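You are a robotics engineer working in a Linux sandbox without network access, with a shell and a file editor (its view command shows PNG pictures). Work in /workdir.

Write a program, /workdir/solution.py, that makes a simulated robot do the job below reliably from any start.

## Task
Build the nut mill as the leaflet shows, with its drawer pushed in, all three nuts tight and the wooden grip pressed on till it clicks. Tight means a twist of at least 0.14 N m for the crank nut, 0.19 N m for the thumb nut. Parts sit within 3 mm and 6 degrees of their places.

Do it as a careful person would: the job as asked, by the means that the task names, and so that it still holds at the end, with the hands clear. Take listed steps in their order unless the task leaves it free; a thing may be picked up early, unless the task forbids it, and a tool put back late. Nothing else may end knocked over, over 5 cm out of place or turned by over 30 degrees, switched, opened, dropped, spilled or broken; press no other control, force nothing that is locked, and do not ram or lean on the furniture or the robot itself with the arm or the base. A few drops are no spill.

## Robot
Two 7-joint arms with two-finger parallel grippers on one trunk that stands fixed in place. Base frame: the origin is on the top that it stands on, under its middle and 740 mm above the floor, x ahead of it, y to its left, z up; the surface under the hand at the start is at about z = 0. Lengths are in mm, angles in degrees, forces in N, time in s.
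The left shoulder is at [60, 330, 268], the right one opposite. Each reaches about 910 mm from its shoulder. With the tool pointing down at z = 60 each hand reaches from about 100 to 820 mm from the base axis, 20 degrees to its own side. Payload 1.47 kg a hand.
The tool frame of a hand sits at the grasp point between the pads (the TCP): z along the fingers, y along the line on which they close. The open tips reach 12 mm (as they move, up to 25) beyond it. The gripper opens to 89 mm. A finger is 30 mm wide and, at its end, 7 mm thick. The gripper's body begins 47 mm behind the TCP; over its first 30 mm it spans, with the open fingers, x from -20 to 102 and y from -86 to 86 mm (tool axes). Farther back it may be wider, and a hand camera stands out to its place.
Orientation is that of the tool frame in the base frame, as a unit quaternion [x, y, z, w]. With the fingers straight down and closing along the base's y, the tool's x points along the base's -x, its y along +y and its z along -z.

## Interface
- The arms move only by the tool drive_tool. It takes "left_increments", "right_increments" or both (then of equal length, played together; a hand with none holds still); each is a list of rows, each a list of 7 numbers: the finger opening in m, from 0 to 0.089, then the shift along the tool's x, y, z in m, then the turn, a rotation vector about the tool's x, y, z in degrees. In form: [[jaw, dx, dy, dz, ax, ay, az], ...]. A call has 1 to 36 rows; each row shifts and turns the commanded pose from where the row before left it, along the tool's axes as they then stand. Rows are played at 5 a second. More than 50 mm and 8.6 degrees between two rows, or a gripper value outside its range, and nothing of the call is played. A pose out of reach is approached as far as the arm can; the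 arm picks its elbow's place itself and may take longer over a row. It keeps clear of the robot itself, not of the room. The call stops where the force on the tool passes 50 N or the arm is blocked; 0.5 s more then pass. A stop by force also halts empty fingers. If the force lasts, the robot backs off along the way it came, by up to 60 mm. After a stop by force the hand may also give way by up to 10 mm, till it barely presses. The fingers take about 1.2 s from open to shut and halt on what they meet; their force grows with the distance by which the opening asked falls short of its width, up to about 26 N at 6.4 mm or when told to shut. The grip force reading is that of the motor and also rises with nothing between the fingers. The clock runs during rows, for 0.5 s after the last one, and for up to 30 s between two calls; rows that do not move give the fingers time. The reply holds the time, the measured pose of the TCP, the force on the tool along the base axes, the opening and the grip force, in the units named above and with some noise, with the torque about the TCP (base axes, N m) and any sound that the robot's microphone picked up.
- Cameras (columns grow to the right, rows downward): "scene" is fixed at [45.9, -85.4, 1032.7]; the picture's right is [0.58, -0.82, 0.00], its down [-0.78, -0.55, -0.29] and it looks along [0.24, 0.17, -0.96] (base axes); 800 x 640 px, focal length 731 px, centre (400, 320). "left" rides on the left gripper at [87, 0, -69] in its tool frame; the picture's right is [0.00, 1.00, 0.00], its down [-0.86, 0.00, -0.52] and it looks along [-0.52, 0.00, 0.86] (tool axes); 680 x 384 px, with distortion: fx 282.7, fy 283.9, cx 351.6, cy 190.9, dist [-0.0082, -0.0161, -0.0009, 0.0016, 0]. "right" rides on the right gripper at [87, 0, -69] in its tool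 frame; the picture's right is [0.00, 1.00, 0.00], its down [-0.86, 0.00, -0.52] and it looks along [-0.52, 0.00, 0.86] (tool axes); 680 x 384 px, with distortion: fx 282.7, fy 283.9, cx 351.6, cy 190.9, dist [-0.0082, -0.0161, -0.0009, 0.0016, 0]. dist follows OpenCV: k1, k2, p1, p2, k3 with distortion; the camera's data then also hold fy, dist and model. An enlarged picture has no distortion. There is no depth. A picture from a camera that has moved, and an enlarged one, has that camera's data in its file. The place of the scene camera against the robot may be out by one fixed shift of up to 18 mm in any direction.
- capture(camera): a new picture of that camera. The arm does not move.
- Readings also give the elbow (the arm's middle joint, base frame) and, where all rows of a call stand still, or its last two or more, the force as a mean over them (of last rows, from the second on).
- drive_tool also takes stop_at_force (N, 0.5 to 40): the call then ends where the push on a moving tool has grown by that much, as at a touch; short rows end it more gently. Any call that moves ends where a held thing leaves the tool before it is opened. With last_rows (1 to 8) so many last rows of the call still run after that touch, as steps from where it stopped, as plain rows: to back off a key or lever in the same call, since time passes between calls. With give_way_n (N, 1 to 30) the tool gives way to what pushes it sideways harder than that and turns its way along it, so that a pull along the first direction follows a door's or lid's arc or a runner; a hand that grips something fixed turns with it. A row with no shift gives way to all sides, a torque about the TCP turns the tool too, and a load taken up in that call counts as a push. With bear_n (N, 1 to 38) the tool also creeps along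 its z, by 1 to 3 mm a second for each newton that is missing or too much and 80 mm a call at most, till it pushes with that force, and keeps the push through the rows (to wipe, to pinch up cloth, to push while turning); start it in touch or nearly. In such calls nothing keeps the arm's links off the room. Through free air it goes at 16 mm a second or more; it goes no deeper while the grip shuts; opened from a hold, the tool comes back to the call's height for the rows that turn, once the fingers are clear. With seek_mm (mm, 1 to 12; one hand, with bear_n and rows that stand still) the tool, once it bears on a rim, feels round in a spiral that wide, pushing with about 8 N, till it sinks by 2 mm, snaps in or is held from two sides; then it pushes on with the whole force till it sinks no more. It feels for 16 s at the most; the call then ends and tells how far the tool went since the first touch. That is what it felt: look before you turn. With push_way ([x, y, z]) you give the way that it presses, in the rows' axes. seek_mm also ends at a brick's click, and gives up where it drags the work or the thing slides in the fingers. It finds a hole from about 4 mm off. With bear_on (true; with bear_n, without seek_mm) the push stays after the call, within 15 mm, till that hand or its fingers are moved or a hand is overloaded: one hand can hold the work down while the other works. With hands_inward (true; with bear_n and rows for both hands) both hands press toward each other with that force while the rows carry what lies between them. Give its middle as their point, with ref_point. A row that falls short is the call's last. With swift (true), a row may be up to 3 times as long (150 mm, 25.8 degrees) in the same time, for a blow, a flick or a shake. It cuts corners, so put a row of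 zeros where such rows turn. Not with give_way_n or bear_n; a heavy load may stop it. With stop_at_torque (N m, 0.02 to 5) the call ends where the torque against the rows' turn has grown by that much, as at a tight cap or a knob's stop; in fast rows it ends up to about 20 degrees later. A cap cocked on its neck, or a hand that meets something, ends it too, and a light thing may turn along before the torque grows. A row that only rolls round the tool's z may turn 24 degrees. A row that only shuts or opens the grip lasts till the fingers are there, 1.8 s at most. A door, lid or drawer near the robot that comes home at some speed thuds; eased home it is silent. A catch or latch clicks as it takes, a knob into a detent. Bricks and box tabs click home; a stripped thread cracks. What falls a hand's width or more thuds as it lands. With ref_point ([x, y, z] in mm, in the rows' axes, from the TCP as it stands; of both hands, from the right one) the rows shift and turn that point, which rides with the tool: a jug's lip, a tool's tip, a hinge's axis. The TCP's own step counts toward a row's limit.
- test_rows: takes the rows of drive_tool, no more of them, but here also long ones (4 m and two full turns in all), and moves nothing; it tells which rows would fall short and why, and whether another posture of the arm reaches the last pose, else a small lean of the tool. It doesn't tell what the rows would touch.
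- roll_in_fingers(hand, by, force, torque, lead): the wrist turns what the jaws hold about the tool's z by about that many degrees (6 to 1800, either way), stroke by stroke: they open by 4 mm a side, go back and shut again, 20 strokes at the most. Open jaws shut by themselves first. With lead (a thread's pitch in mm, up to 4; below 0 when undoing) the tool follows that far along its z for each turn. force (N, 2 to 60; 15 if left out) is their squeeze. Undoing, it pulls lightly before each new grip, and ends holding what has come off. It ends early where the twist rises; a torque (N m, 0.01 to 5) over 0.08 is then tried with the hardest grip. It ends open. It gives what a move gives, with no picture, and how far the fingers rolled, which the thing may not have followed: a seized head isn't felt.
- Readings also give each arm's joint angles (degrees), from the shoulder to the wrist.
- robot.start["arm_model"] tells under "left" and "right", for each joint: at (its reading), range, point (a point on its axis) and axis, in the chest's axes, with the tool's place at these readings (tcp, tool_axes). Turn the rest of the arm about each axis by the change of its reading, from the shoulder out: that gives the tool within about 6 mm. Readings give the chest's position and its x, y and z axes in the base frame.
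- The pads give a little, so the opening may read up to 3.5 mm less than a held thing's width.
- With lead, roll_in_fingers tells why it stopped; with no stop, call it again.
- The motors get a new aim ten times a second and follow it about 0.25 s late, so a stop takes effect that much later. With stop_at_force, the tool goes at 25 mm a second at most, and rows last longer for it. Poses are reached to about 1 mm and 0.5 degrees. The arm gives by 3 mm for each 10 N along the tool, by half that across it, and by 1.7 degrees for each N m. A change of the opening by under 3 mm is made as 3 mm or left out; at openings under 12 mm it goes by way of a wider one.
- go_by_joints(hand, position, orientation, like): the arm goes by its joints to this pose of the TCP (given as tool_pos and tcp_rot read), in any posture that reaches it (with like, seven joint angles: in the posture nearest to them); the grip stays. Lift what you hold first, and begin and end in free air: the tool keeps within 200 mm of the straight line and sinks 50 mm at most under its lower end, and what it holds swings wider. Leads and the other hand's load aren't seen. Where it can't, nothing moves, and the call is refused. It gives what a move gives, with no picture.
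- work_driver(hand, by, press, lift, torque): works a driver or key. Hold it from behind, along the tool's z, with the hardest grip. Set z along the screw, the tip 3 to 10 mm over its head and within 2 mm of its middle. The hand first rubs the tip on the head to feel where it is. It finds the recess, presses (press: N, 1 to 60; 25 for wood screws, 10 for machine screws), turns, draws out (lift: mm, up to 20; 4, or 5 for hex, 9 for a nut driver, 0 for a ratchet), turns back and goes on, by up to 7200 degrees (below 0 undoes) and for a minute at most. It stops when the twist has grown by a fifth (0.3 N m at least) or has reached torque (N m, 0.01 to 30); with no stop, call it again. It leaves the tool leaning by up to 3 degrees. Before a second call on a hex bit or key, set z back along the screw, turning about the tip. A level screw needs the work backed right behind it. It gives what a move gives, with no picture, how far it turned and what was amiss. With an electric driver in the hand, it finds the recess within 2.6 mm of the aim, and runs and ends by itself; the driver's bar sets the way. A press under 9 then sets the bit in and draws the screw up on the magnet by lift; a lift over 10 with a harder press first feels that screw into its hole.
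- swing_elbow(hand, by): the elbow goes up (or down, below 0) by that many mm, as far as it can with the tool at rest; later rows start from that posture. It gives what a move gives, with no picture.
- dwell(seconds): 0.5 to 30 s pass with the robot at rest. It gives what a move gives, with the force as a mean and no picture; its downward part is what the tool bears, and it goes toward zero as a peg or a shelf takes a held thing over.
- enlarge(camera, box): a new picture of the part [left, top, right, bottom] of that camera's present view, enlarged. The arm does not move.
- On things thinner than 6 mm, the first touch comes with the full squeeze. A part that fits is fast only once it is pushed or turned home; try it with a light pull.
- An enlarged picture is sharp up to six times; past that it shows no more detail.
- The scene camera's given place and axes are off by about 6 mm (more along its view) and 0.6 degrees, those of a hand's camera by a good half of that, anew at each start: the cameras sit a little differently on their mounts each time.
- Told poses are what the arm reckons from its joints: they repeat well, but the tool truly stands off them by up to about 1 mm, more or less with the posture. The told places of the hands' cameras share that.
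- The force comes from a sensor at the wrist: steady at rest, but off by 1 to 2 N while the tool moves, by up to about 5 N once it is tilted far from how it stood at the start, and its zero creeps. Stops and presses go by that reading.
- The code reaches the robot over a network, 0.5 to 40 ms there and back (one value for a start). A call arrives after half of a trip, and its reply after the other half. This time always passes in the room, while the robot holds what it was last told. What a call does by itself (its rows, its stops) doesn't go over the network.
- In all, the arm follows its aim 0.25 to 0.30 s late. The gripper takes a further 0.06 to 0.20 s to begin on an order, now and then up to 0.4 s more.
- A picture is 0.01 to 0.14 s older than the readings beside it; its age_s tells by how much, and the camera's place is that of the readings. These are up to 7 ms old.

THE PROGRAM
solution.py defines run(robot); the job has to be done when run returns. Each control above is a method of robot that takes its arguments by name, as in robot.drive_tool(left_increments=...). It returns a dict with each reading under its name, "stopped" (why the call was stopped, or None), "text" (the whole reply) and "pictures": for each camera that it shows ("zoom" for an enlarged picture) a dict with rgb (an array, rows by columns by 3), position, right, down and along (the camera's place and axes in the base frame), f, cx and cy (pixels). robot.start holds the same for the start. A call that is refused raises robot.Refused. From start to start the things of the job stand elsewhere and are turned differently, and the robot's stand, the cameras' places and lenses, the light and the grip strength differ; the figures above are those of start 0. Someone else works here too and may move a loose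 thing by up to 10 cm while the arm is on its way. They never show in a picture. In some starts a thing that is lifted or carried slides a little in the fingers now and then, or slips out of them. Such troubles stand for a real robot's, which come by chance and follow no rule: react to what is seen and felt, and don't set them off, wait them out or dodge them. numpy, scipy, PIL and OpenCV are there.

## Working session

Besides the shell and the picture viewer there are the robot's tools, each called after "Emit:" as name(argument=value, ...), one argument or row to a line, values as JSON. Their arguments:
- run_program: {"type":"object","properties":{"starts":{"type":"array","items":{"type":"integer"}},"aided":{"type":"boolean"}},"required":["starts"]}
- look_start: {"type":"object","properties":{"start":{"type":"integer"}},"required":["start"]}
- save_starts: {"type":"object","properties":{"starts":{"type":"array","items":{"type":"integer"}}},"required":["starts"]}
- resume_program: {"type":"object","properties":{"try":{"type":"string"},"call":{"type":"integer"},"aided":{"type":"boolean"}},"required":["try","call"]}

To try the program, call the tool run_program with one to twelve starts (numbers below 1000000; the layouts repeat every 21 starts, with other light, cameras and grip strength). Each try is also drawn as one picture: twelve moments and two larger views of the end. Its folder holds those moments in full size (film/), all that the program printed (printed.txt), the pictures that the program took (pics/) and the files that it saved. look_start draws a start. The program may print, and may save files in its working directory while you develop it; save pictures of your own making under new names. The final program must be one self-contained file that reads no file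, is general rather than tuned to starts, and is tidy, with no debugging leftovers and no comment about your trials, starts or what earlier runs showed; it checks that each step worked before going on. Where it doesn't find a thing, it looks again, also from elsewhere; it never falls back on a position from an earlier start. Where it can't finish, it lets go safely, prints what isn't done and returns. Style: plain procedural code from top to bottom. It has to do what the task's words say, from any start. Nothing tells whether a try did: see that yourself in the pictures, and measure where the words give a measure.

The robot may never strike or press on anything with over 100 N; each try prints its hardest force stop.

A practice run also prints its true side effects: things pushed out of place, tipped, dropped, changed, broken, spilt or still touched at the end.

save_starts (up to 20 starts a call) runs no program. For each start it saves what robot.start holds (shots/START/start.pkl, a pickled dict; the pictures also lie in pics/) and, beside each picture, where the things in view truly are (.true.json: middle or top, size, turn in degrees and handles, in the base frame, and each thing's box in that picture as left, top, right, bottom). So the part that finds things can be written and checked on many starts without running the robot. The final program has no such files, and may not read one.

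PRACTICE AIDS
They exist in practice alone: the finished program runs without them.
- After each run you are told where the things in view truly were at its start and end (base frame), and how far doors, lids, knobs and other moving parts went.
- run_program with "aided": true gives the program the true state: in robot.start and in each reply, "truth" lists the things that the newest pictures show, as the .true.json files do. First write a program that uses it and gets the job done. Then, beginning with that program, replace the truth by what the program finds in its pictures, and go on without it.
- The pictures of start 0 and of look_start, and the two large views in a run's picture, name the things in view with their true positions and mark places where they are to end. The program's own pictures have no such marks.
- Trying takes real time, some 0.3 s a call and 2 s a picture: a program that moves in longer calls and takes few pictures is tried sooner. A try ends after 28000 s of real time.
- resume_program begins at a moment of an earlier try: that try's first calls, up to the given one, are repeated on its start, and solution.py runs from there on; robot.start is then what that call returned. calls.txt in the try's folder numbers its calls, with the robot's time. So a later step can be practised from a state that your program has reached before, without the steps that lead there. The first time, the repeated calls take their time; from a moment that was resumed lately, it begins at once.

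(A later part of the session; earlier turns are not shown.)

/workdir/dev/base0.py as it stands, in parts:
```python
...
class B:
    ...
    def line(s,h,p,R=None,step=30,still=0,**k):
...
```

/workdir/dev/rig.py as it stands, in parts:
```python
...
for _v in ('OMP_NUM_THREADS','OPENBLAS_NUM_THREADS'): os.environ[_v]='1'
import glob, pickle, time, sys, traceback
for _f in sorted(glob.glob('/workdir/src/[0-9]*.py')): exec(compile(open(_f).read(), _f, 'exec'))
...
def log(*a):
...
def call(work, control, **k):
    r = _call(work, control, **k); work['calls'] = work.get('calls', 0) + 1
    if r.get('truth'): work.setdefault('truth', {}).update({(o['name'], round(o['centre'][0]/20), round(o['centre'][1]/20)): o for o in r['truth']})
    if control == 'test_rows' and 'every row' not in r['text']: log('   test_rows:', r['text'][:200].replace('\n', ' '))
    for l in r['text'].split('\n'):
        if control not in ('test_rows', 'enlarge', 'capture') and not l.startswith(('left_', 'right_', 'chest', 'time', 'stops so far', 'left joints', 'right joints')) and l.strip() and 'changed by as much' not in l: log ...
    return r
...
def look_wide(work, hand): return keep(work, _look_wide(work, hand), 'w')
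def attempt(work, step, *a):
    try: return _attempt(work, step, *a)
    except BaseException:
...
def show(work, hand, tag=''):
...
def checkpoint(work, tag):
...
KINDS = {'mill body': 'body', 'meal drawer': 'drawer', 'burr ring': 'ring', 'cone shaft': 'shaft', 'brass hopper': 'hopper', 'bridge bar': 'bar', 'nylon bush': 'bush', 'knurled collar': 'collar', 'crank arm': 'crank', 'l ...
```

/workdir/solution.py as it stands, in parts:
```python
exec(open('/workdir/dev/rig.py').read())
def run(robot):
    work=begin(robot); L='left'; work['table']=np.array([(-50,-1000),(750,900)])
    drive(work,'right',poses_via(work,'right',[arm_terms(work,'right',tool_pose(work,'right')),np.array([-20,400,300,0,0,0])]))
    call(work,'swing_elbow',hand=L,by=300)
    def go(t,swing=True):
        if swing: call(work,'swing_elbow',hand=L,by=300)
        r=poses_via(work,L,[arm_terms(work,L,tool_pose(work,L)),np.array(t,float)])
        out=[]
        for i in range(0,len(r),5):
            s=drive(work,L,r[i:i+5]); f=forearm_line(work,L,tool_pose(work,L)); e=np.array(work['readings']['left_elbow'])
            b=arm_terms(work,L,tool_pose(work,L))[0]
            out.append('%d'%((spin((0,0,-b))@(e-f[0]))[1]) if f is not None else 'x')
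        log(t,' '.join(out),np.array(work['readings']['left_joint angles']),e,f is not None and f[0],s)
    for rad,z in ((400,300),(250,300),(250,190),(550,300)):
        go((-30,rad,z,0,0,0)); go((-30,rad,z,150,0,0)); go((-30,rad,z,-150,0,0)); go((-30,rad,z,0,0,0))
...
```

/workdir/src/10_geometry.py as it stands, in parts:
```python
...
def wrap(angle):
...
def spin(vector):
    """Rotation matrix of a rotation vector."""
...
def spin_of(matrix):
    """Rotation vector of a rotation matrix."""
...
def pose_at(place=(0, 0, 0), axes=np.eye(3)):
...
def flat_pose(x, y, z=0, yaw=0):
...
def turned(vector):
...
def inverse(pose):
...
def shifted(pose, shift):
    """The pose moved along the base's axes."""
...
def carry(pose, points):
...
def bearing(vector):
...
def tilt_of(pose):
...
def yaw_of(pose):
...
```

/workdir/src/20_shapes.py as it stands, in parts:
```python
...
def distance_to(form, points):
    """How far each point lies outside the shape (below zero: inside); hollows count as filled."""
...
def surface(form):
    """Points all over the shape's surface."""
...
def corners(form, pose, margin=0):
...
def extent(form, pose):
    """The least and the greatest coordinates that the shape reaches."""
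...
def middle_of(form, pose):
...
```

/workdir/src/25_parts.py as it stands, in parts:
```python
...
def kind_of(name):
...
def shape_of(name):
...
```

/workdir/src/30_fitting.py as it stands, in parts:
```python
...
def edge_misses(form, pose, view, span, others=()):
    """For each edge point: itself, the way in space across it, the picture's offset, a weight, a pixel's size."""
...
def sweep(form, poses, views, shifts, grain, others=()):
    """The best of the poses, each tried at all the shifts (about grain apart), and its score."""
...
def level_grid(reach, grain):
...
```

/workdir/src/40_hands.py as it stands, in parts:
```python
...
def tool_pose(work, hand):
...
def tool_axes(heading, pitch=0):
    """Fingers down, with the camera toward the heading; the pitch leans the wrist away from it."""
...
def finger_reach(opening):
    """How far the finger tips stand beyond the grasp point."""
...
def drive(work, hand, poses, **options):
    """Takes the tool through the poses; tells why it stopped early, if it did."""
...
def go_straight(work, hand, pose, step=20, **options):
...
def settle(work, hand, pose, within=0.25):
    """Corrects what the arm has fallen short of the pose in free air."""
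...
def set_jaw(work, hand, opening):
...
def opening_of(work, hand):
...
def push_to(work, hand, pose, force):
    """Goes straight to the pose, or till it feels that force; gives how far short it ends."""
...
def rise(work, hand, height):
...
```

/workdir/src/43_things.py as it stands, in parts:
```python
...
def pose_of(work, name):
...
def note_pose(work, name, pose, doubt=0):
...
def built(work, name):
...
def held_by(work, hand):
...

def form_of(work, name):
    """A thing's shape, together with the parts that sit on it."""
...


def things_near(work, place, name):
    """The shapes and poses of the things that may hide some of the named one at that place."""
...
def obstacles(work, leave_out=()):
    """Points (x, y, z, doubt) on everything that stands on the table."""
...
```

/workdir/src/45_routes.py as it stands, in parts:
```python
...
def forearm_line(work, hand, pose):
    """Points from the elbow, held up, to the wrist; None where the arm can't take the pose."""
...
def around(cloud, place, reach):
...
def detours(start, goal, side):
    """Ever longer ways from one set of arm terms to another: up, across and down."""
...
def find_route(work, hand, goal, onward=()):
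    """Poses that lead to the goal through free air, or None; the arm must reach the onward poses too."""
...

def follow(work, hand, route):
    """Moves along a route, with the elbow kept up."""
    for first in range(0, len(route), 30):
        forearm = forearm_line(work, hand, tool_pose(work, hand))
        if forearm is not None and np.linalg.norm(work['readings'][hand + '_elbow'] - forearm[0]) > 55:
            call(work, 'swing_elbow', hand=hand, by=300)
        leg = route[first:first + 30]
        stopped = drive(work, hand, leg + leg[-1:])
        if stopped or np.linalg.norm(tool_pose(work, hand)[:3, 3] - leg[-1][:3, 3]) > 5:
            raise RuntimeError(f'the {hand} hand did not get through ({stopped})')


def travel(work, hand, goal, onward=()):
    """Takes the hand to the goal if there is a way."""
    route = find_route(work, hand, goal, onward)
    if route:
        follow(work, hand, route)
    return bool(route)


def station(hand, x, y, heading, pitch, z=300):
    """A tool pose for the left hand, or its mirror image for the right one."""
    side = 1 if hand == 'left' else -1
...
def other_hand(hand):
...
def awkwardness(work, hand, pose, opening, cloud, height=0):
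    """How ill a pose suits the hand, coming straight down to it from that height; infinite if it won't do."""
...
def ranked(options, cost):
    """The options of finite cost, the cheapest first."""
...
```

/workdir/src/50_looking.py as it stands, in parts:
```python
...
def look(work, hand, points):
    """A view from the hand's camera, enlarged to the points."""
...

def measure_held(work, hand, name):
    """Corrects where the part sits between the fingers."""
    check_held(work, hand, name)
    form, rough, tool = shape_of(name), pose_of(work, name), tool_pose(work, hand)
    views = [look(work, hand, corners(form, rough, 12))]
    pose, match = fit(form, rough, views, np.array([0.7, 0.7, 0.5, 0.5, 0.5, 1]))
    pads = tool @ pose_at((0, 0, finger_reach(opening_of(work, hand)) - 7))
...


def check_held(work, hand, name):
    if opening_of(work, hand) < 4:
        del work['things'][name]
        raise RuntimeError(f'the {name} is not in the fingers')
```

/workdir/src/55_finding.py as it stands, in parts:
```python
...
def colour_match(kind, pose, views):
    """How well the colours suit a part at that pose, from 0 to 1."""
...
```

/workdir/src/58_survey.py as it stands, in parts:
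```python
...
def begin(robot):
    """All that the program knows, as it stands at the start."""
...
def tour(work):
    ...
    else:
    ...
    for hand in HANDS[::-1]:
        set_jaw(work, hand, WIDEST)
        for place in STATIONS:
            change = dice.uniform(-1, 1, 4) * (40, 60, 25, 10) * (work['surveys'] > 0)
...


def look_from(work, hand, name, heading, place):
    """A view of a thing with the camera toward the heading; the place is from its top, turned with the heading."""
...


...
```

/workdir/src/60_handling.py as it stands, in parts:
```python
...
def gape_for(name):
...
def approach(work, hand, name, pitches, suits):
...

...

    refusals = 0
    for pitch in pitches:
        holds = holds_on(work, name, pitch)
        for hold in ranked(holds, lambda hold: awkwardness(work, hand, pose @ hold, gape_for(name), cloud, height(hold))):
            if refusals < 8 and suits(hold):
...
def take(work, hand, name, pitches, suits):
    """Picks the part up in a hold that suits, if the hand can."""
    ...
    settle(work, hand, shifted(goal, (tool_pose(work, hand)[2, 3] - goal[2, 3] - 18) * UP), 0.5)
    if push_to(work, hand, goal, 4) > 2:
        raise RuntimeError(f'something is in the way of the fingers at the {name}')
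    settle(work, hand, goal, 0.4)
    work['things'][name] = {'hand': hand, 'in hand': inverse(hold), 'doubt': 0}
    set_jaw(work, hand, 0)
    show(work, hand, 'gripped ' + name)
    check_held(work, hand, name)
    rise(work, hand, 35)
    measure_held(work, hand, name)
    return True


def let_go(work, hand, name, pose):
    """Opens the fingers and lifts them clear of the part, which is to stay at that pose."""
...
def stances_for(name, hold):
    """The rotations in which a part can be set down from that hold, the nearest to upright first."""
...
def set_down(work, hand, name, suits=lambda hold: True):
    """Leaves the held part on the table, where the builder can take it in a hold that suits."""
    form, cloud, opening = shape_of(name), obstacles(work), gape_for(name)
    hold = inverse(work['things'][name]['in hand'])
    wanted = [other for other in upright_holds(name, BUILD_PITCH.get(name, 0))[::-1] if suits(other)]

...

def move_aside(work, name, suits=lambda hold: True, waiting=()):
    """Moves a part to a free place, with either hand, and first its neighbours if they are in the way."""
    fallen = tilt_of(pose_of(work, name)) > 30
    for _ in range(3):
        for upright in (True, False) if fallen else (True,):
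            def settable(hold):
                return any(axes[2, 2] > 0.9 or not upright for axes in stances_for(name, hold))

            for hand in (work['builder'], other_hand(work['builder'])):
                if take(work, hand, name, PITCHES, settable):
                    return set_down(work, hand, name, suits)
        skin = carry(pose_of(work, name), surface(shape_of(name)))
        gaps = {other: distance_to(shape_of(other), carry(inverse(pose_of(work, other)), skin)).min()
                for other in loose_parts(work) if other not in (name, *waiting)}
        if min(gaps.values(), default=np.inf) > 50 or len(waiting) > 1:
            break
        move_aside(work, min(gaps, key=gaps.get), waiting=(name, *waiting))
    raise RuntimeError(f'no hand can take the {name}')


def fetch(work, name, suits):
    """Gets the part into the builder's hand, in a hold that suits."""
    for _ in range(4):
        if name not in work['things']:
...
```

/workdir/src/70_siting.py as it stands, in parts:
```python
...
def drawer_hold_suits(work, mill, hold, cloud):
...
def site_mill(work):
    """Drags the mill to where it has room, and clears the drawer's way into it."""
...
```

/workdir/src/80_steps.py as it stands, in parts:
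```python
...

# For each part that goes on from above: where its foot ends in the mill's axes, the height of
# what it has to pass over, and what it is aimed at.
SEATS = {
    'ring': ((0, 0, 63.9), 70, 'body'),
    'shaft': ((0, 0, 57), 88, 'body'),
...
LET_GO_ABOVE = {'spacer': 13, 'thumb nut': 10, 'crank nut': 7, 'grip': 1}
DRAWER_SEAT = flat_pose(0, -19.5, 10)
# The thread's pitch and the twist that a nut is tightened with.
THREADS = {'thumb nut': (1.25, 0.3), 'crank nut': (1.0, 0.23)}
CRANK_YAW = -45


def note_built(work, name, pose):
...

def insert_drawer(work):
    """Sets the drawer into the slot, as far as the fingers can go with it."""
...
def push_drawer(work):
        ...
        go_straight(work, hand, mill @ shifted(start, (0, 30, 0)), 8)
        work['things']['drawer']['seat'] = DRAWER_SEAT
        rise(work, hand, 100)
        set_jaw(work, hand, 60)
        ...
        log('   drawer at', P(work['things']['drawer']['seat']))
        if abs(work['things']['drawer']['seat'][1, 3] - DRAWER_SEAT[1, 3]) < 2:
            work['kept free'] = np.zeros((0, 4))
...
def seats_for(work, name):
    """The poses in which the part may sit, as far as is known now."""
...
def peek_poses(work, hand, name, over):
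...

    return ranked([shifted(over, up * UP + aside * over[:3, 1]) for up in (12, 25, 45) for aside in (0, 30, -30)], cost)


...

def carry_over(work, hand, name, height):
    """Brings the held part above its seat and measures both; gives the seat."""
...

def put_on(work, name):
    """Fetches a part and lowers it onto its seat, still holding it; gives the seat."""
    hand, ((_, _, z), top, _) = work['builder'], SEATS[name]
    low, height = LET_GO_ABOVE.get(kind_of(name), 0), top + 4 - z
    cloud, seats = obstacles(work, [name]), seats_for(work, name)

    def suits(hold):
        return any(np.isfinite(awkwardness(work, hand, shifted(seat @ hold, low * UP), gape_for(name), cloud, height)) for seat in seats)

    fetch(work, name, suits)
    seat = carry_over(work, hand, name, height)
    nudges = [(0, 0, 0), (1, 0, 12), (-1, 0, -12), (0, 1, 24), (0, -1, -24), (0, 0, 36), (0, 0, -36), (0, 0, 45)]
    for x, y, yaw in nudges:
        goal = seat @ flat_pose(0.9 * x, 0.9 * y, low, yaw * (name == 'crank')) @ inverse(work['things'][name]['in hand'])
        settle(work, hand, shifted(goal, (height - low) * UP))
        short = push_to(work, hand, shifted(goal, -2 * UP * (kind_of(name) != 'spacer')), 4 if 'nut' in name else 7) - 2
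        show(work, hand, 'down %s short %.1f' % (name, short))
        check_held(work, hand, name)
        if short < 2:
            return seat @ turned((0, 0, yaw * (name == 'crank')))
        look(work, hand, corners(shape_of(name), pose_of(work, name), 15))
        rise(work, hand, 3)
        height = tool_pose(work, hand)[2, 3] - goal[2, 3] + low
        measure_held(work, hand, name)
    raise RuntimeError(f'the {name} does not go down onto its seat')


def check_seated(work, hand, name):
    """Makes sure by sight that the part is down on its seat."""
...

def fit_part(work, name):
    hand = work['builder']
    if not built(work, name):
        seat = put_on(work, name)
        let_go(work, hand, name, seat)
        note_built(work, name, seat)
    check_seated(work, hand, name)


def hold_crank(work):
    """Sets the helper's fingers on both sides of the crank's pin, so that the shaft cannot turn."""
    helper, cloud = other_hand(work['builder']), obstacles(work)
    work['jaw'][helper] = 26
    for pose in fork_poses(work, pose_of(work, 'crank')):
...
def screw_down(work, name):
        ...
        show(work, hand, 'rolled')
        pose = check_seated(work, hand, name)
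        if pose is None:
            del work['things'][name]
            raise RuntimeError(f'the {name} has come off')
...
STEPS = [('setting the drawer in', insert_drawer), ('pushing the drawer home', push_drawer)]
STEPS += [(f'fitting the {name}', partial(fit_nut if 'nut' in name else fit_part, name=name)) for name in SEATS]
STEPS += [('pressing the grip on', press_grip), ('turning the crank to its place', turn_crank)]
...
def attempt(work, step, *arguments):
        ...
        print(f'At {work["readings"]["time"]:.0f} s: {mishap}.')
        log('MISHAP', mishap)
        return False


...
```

View /workdir/dev/m.png

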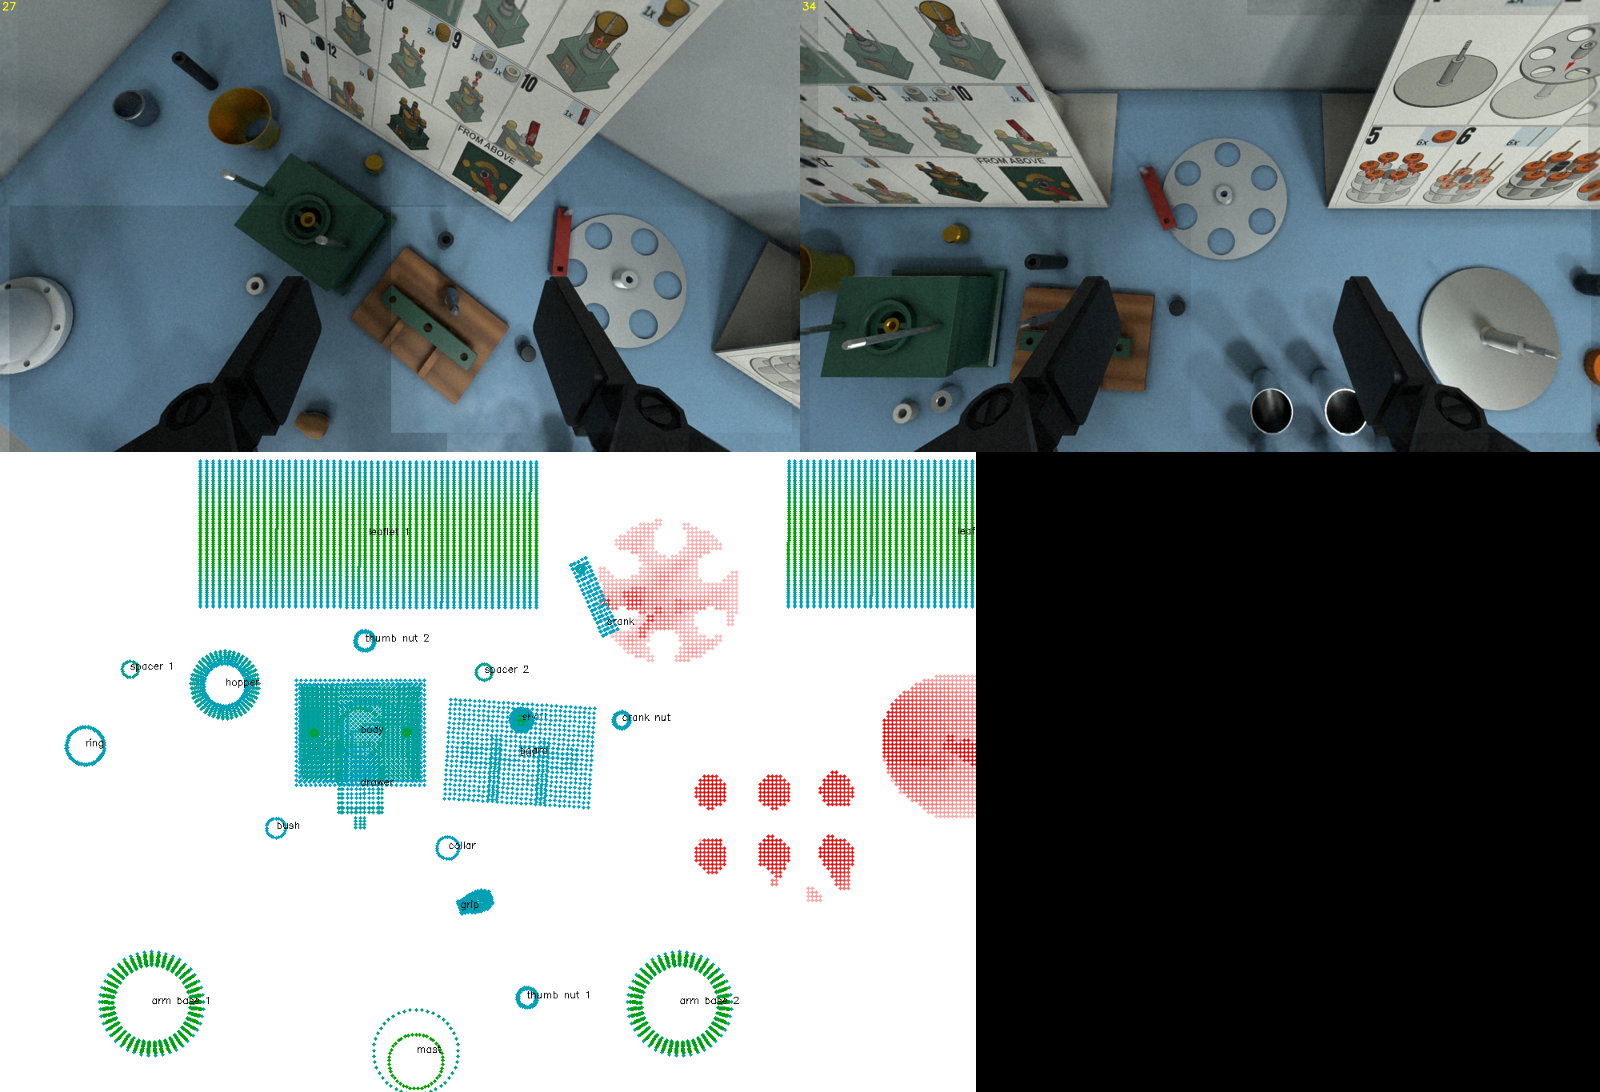

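```bash
cd /workdir; cat > dev/ed.py <<'E'
import re,glob
def sub(old,new,count=1):
    hits=[f for f in glob.glob('/workdir/src/*.py') if old in open(f).read()]
    assert len(hits)==1,(hits,old[:60])
    s=open(hits[0]).read(); assert count==0 or s.count(old)==count,(s.count(old),old[:60]); open(hits[0],'w').write(s.replace(old,new))
def fn(name,new):
    """replace a top-level function (or delete with '')"""
    hits=[f for f in glob.glob('/workdir/src/*.py') if re.search(r'^def %s\('%name,open(f).read(),re.M)]
    assert len(hits)==1,(hits,name)
    s=open(hits[0]).read(); m=re.search(r'^def %s\(.*?(?=^\S|\Z)'%name,s,re.M|re.S)
    m=re.compile(r'^def %s\([^\n]*\n(?:(?:[ \t][^\n]*)?\n)*'%name,re.M).search(s)
    new=new.strip('\n'); tail=s[m.end():]
    open(hits[0],'w').write(s[:m.start()]+(new+('\n\n\n' if tail else '\n') if new else '')+tail)
E
cat > /tmp/e.py <<'E'
import sys; sys.path.insert(0,'/workdir/dev'); from ed import *
fn('follow','''
def follow(work, hand, route):
    """Moves along a route and tells whether it got through.

    The elbow wanders on the way, so it is put up again between legs, which are short near a wall.
    """
    right, left = work['table'][:, 1]
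    while route:
        forearm = forearm_line(work, hand, tool_pose(work, hand))
        if forearm is not None and np.linalg.norm(work['readings'][hand + '_elbow'] - forearm[0]) > 28:
            call(work, 'swing_elbow', hand=hand, by=300)
        elbows = [line[0, 1] for pose in route[:30] if (line := forearm_line(work, hand, pose)) is not None]
        room = np.minimum.accumulate(np.minimum(left - np.array(elbows), elbows - right))
        count = max(2, np.sum(room > ARM_RADIUS + 11 * np.arange(1, len(room) + 1)))
        leg, route = route[:count], route[count:]
        stopped = drive(work, hand, leg + leg[-1:])
        if stopped:
            raise RuntimeError(f'the {hand} hand was {stopped}')
        if np.linalg.norm(tool_pose(work, hand)[:3, 3] - leg[-1][:3, 3]) > 5:
            return False
    return True
''')
fn('travel','''
def travel(work, hand, goal, onward=()):
    """Takes the hand to the goal if there is a way."""
    route = find_route(work, hand, goal, onward)
    return bool(route) and follow(work, hand, route)
''')
fn('park','''
def park(work, hand):
    """Takes the hand up and out of the other one's way."""
    for x, y, heading in ((320, 560, 40), (390, 330, 0), (350, 300, 0)):
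        goal = station(hand, x, y, heading, 0)
        miss = inverse(tool_pose(work, hand)) @ goal
        if np.linalg.norm(miss[:3, 3]) < 5 and np.linalg.norm(spin_of(miss[:3, :3])) < 5 or travel(work, hand, goal):
            return
    raise RuntimeError(f'there is no way back for the {hand} hand')
''')
sub('''    refusals = 0
    for stops in detours(''','''    refusals = 0
    if ends[1][1] < -3:
        return None
    for stops in detours(''')
fn('measure_held','''
def note_held(work, hand, name):
    """Notes where the part sits between the fingers that have just shut on it, and how it looks there."""
    form, tool, pose = shape_of(name), tool_pose(work, hand), pose_of(work, name)
    view = look(work, hand, corners(form, pose, 12))
    pose, match = fit(form, pose, [view], np.array([0.4, 0.4, 0.2, 0.3, 0.3, 0.7]))
    log('   held', name, tool[:3, :3].T @ (pose - pose_of(work, name))[:3, 3], '%.2f' % match)
    points, ways, offset, weight, _ = edge_misses(form, pose, view, 0.6)
    points = points + ways * (offset / (ways * ways).sum(1))[:, None]
    tangents = np.cross(ways, points - view['pose'][:3, 3])
    edges = np.c_[carry(inverse(pose), points), tangents / np.linalg.norm(tangents, axis=1)[:, None] @ pose[:3, :3]]
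    work['things'][name].update({'in hand': inverse(tool) @ pose, 'looks': dict(form, solids=[], edges=edges[weight > 0.4])})


def has_slid(work, hand, name):
    """Tells whether the part has moved between the fingers, and notes where it is then."""
    check_held(work, hand, name)
    form, rough, tool = work['things'][name]['looks'], pose_of(work, name), tool_pose(work, hand)
    views = [look(work, hand, corners(form, rough, 12))]
    pose, match = fit(form, rough, views, np.full(6, 0.4), (0.8, 0.5, 0.3))
    pads = tool @ pose_at((0, 0, finger_reach(opening_of(work, hand)) - 7))
    slips = [pads @ turned((0, angle, 0)) @ inverse(pads) @ rough for angle in range(-24, 25, 3)]
    slid = sweep(form, slips, views, level_grid(12, 0.8)[:, (0, 2, 1)] @ tool[:3, :3].T, 0.8)[0]
    slid, better = fit(form, slid, views, np.full(6, 3.0))
    log('   slid?', name, *('%s %s %.2f' % (tool[:3, :3].T @ (middle_of(form, p) - middle_of(form, rough)), tool[:3, :3].T @ spin_of(p[:3, :3] @ rough[:3, :3].T), m) for p, m in ((pose, match), (slid, better))), truth_of(work, name))
    pose = slid if better > match + 0.12 else pose
    moved = np.linalg.norm(corners(form, pose) - corners(form, rough), axis=1).mean() > 1
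    if moved:
        work['things'][name]['in hand'] = inverse(tool) @ pose
    return moved
''')
fn('check_held','''
def check_held(work, hand, name):
    if opening_of(work, hand) < 4:
        del work['things'][name]
        raise RuntimeError(f'the {name} is not in the fingers')
''')
sub('''    if push_to(work, hand, goal, 4) > 2:
        raise RuntimeError(f'something is in the way of the fingers at the {name}')
    settle(work, hand, goal, 0.4)
    work['things'][name] = {'hand': hand, 'in hand': inverse(hold), 'doubt': 0}
    set_jaw(work, hand, 0)
    show(work, hand, 'gripped ' + name)
    check_held(work, hand, name)
    rise(work, hand, 35)
    measure_held(work, hand, name)
    return True
''','''    short = push_to(work, hand, goal, 4)
    if short > 3:
        raise RuntimeError(f'something is in the way of the fingers at the {name}')
    settle(work, hand, shifted(goal, max(short, 0) * UP), 0.4)
    work['things'][name] = {'hand': hand, 'in hand': inverse(tool_pose(work, hand)) @ pose_of(work, name), 'doubt': 0}
    work['things'][name]['in hand'][1, 3] = inverse(hold)[1, 3]
    set_jaw(work, hand, 0)
    show(work, hand, 'gripped ' + name)
    check_held(work, hand, name)
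    note_held(work, hand, name)
    foot = extent(shape_of(name), pose_of(work, name))[0][2]
    rise(work, hand, np.max(around(obstacles(work), pose_of(work, name)[:3, 3], 12)[:, 2] - foot + 8, initial=35))
    return True
''')
sub('''                    measure_held(work, hand, name)
                    goal = pose @ inverse(work['things'][name]['in hand'])
                    go_straight(work, hand, shifted(goal, 20 * UP))
                    short = push_to(work, hand, shifted(goal, -3 * UP), 3) - 3
                    show(work, hand, 'set down %s short %.1f' % (name, short))
                    if short < 3:''','''                    has_slid(work, hand, name)
                    goal = pose @ inverse(work['things'][name]['in hand'])
                    go_straight(work, hand, shifted(goal, 20 * UP))
                    short = push_to(work, hand, shifted(goal, -4 * UP), 3) - 4
                    show(work, hand, 'set down %s short %.1f' % (name, short))
                    if short < 5:''')
fn('move_aside','''
def move_aside(work, name, suits=lambda hold: True, waiting=()):
    """Moves a part to a free place, with either hand, and first its neighbours if they are in the way."""
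    fallen = tilt_of(pose_of(work, name)) > 30
    for _ in range(8):
        for upright in (True, False) if fallen else (True,):
            def settable(hold):
                return any(axes[2, 2] > 0.9 or not upright for axes in stances_for(name, hold))

            for hand in (work['builder'], other_hand(work['builder'])):
                if take(work, hand, name, PITCHES, settable):
                    return set_down(work, hand, name, suits)
        skin = carry(pose_of(work, name), surface(shape_of(name)))
        gaps = {other: distance_to(shape_of(other), carry(inverse(pose_of(work, other)), skin)).min()
                for other in loose_parts(work) if other not in (name, *waiting)}
        if min(gaps.values(), default=np.inf) < 50 and len(waiting) < 2:
            move_aside(work, min(gaps, key=gaps.get), waiting=(name, *waiting))
        else:
            # The heights of unknown things are upper bounds; the fingers feel their way where they are lowered.
            near = np.linalg.norm(work['clutter'][:, :2] - skin[:, :2].mean(0), axis=1) < 120
            work['clutter'][near, 2] = work['clutter'][near, 2] / 2 - 6
    raise RuntimeError(f'no hand can take the {name}')
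''')
sub('''        set_jaw(work, hand, WIDEST)
        for place in STATIONS:''','''        if not held_by(work, hand):
            set_jaw(work, hand, WIDEST)
        for place in STATIONS:''')
E
python /tmp/e.py
```

```text
(no output)
```

```bash
cd /workdir; cat > /tmp/e.py <<'E'
import sys; sys.path.insert(0,'/workdir/dev'); from ed import *
sub('''# For each part that goes on from above: where its foot ends in the mill's axes, the height of
# what it has to pass over, and what it is aimed at.
SEATS = {
''','''# For each part: where its foot ends in the mill's axes, the height of what it has to pass over,
# and what it is aimed at.
SEATS = {
    'drawer': ((0, -19.5, 10), 85, 'body'),
''')
sub('''DRAWER_SEAT = flat_pose(0, -19.5, 10)
''','')
fn('insert_drawer','''
def slide_in(work, hand):
    """Carries the held drawer into the slot, as far as the fingers can go; tells whether it got there."""
    before, inside = (pose_of(work, 'body') @ pose @ hold_on(work, 'drawer') for pose in DRAWER_WAY)
    if push_to(work, hand, before, 4) > 2:
        raise RuntimeError('something lies before the slot')
    for aside in (0, 1.2, -1.2, 2.4, -2.4):
        shift = pose_of(work, 'body')[:3, 0] * aside
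        settle(work, hand, shifted(before, shift))
        if has_slid(work, hand, 'drawer'):
            return False
        short = push_to(work, hand, shifted(inside, shift), 6)
        show(work, hand, 'drawer short %.1f' % short)
        if short < 8:
            return True
        go_straight(work, hand, shifted(before, shift), 8)
    raise RuntimeError('the drawer does not enter the slot')


def insert_drawer(work):
    hand = work['builder']
    site_mill(work)
    mill, cloud = pose_of(work, 'body'), obstacles(work, ['drawer'])

    def suits(hold):
        return drawer_hold_suits(work, mill, hold, cloud)

    for _ in range(REGRIPS):
        fetch(work, 'drawer', suits)
        way = [mill @ pose @ hold_on(work, 'drawer') for pose in DRAWER_WAY]
        if not carry_over(work, hand, 'drawer', [shifted(way[0], 75 * UP), *way]):
            raise RuntimeError('there is no way to carry the drawer')
        if not has_slid(work, hand, 'drawer') and slide_in(work, hand):
            check_held(work, hand, 'drawer')
            pose = pose_of(work, 'drawer')
            let_go(work, hand, 'drawer', pose)
            return note_built(work, 'drawer', shifted(pose, (10 - pose[2, 3]) * UP))
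        set_down(work, hand, 'drawer', suits)
    raise RuntimeError('the drawer keeps sliding in the fingers')
''')
sub('''        work['things']['drawer']['seat'] = DRAWER_SEAT
''','''        work['things']['drawer']['seat'] = pose_at(SEATS['drawer'][0])
''')
sub('''DRAWER_SEAT[1, 3]''','''SEATS['drawer'][0][1]''')
sub('''CRANK_YAW = -45
''','''CRANK_YAW = -45
REGRIPS = 5
''')
sub('''def form_of(work, name):''','''def hold_on(work, name):
    """The pose of the tool in the axes of the part that it holds."""
    return inverse(work['things'][name]['in hand'])


def form_of(work, name):''')
sub('''    hold = inverse(work['things'][name]['in hand'])
    wanted''','''    hold = hold_on(work, name)
    wanted''')
sub('''goal = pose @ inverse(work['things'][name]['in hand'])''','''goal = pose @ hold_on(work, name)''')
sub('''    return ranked([shifted(over, up * UP + aside * over[:3, 1]) for up in (12, 25, 45) for aside in (0, 30, -30)], cost)
''','''    ahead = np.cross(UP, over[:3, 1])
    return ranked([shifted(over, up * UP + aside * over[:3, 1] - back * ahead)
                   for up in (12, 45, 100) for aside in (0, 30, -30) for back in (0, 60, 120)], cost)
''')
fn('carry_over','''
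def carry_over(work, hand, name, way):
    """Brings the held part to the first pose of its way, and measures its guide; tells whether it could."""
    if not any(travel(work, hand, pose, way) for pose in peek_poses(work, hand, name, way[0])[:2]):
        return False
    log('   peek', way[0][:3, :3].T @ (tool_pose(work, hand) - way[0])[:3, 3])
    aim(work, hand, name)
    return travel(work, hand, way[0])


def lower_onto(work, hand, name, seat, height):
    """Lowers the held part, feeling for its seat; gives the seat, or None if the part has slid."""
    low = LET_GO_ABOVE.get(kind_of(name), 0)
    over = shifted(seat @ hold_on(work, name), height * UP)
    for x, y, yaw in NUDGES:
        nudged = seat @ flat_pose(x, y, 0, yaw * (name == 'crank'))
        goal = shifted(nudged @ hold_on(work, name), low * UP)
        settle(work, hand, shifted(goal, (height - low) * UP))
        if has_slid(work, hand, name):
            rise(work, hand, over[2, 3] - tool_pose(work, hand)[2, 3])
            return None
        short = push_to(work, hand, shifted(goal, -2 * UP * (kind_of(name) != 'spacer')), 4 if 'nut' in name else 7) - 2
        show(work, hand, 'down %s short %.1f' % (name, short))
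        check_held(work, hand, name)
        if short < 2:
            return seat @ turned((0, 0, yaw * (name == 'crank')))
        height = low + short + 3
        rise(work, hand, 3)
    raise RuntimeError(f'the {name} does not go down onto its seat')
''')
sub('''REGRIPS = 5
''','''REGRIPS = 5
# Shifts and turns that are tried in turn where a part does not go down.
NUDGES = ((0, 0, 0), (0.9, 0, 12), (-0.9, 0, -12), (0, 0.9, 24), (0, -0.9, -24), (0, 0, 36), (0, 0, -36), (0, 0, 45))
''')
fn('put_on','''
def put_on(work, name):
    """Fetches a part and lowers it onto its seat, still holding it; gives the seat."""
    hand, ((_, _, z), top, _) = work['builder'], SEATS[name]
    low, height = LET_GO_ABOVE.get(kind_of(name), 0) * UP, top + 4 - z
    cloud, seats = obstacles(work, [name]), seats_for(work, name)

    def cost(seat, hold):
        return awkwardness(work, hand, shifted(seat @ hold, low), gape_for(name), cloud, height)

    def suits(hold):
        return any(np.isfinite(cost(seat, hold)) for seat in seats)

    for _ in range(REGRIPS):
        fetch(work, name, suits)
        hold = hold_on(work, name)
        for seat in ranked(seats, partial(cost, hold=hold))[:6]:
            if carry_over(work, hand, name, [shifted(seat @ hold, height * UP), shifted(seat @ hold, low)]):
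                measured = min(seats_for(work, name), key=lambda other: abs(wrap(yaw_of(other) - yaw_of(seat))))
                reached = lower_onto(work, hand, name, measured, height)
                if reached is not None:
                    return reached
                break
        set_down(work, hand, name, suits)
    raise RuntimeError(f'the {name} does not get to its seat')
''')
fn('check_seated','''
def seen_seated(work, hand, name, seat):
    """The part's pose on or above its seat, if the hand's camera shows it there."""
    form, others = shape_of(name), things_near(work, seat[:3, 3], name)
    views = [look(work, hand, corners(form, seat, 12))]
    pose = sweep(form, [seat], views, np.outer(np.arange(-3, 14, 0.5), UP), 0.7, others)[0]
    play = np.array([0.3, 0.3, 1, 4, 4, 4] if name == 'crank' else [0.3, 0.3, 1, 0, 0, 0])
    pose, match = fit(form, pose, views, play, others=others)
    log('   seated', name, (pose - seat)[:3, 3], 'tilt %.1f' % tilt_of(pose), '%.2f' % match, '%.2f' % colour_match(kind_of(name), pose, views))
    return pose if match * colour_match(kind_of(name), pose, views) > 0.15 else None


def find_on_mill(work, name, seats):
    """Looks for the part on those seats, from where the builder is and then from other sides."""
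    hand = work['builder']
    out = bearing(pose_of(work, 'body')[:3, 3] - work['shoulder'][hand])
    for roll in (None, 0, 100, -100):
        for seat in seats:
            if roll is None or go_to_see(work, hand, corners(shape_of(name), seat), out + roll, (0, 0, 60)):
                pose = seen_seated(work, hand, name, seat)
                if pose is not None:
                    return pose
    raise RuntimeError(f'the {name} is not to be seen')
''')
fn('look_from','''
def go_to_see(work, hand, points, heading, place):
    """Turns the camera toward the heading, at a place that is told from the points' top and turns with it."""
    top, cloud = np.append(points[:, :2].mean(0), points[:, 2].max()), obstacles(work)
    poses = [pose_at(top + spin((0, 0, heading)) @ place + higher * UP, tool_axes(heading)) for higher in (0, 60, 120)]
    return any(awkwardness(work, hand, pose, work['jaw'][hand], cloud) < 5 and travel(work, hand, pose) for pose in poses)


def look_from(work, hand, name, heading, place):
    box = corners(shape_of(name), pose_of(work, name), 8)
    return look(work, hand, box) if go_to_see(work, hand, box, heading, place) else None
''')
fn('fit_part','''
def fit_part(work, name):
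    hand, seats = work['builder'], seats_for(work, name)[:4 if name == 'crank' else 1]
    if name in work['things']:
        seats = [put_on(work, name)]
        let_go(work, hand, name, seats[0])
    work['things'].pop(name, None)
    pose = find_on_mill(work, name, seats)
    if pose[2, 3] > seats[0][2, 3] + 2.5:
        note_pose(work, name, pose)
        raise RuntimeError(f'the {name} stands too high')
    note_built(work, name, pose if name == 'crank' else seats[0])
''')
sub('''        pose = check_seated(work, hand, name)
        if pose is None:
            del work['things'][name]''','''        pose = seen_seated(work, hand, name, pose_of(work, name))
        if pose is None:
            del work['things'][name]''')
sub('''for name in SEATS]''','''for name in PARTS[1:]]''')
sub('''            measure_held(work, hand, name)
            set_down(work, hand, name)''','''            has_slid(work, hand, name)
            set_down(work, hand, name)''')
fn('run','''
def run(robot):
    work, done, tries = begin(robot), 0, 0
    while done < len(STEPS) and tries < 5:
        tries += 1
        if attempt(work, survey):
            while done < len(STEPS) and attempt(work, STEPS[done][1]):
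                done, tries = done + 1, 1
                checkpoint(work, 'step%d' % done)
        attempt(work, make_safe)
    for hand in HANDS:
        attempt(work, park, hand)
    print('Not done: ' + ', '.join(what for what, _ in STEPS[done:]) if done < len(STEPS) else 'The nut mill is built.')
''')
sub('''        log('MISHAP', mishap)
''','''        log('MISHAP', mishap)
        checkpoint(work, 'mishap%d' % work['calls'])
''')
E
python /tmp/e.py; python - <<'E'
s=open('/workdir/dev/rig.py').read()
s=s.replace("""    if r.get('truth'): work.setdefault('truth', {}).update({(o['name'], round(o['centre'][0]/20), round(o['centre'][1]/20)): o for o in r['truth']})
""","""    if r.get('truth') and control == 'enlarge': work['truth'] = r['truth']
""")
s=s.replace("""def attempt(work, step, *a):
""","""def truth_of(work, name):
    f, p = shape_of(name), pose_of(work, name); lo, hi = extent(f, p); m = (lo + hi) / 2
    c = [np.array(o['centre']) - m for o in work.get('truth', ()) if KINDS.get(o['name']) == kind_of(name)]
    h = work['things'][name].get('hand'); A = tool_pose(work, h)[:3, :3] if h else np.eye(3)
    return 'true %s' % (A.T @ min(c, key=np.linalg.norm)) if c else ''
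def attempt(work, step, *a):
    log('STEP', getattr(step, '__name__', None) or step.keywords['name'], work.get('calls', 0), 'MB', resource.getrusage(0).ru_maxrss // 1024)
""").replace("import glob,","import resource, glob,").replace("'stops so far',","'stops so far', 'head pan', 'hardest press', 'fingers rolled', 'strokes',")
open('/workdir/dev/rig.py','w').write(s)
E
grep -n "measure_held\|check_seated" src/*; echo "exec(open('/workdir/dev/rig.py').read())" > solution.py; python -c "
exec(open('/workdir/dev/rig.py').read())
for h in (0,70): 
  o=pose_at((0,0,0),tool_axes(h)); print(np.cross(UP,o[:3,1]),o[:3,0])"; python -m pyflakes --version
```

```text
[ 1.  0. -0.] [1. 0. 0.]
[ 0.3  0.9 -0. ] [0.3 0.9 0. ]
python3.13: No module named pyflakes
```

```bash
cd /workdir; cat > /tmp/e.py <<'E'
import sys; sys.path.insert(0,'/workdir/dev'); from ed import *
sub('''                    return pose
    raise RuntimeError(f'the {name} is not to be seen')''','''                    return pose
    work['things'].pop(name, None)
    raise RuntimeError(f'the {name} is not to be seen')''')
sub('''    work['things'].pop(name, None)
    pose = find_on_mill(work, name, seats)
    if pose[2, 3] > seats[0][2, 3] + 2.5:
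        note_pose(work, name, pose)''','''    pose = find_on_mill(work, name, seats)
    if pose[2, 3] > seats[0][2, 3] + 2.5:
        note_pose(work, name, pose)''')
E
python /tmp/e.py
```

```text
(no output)
```

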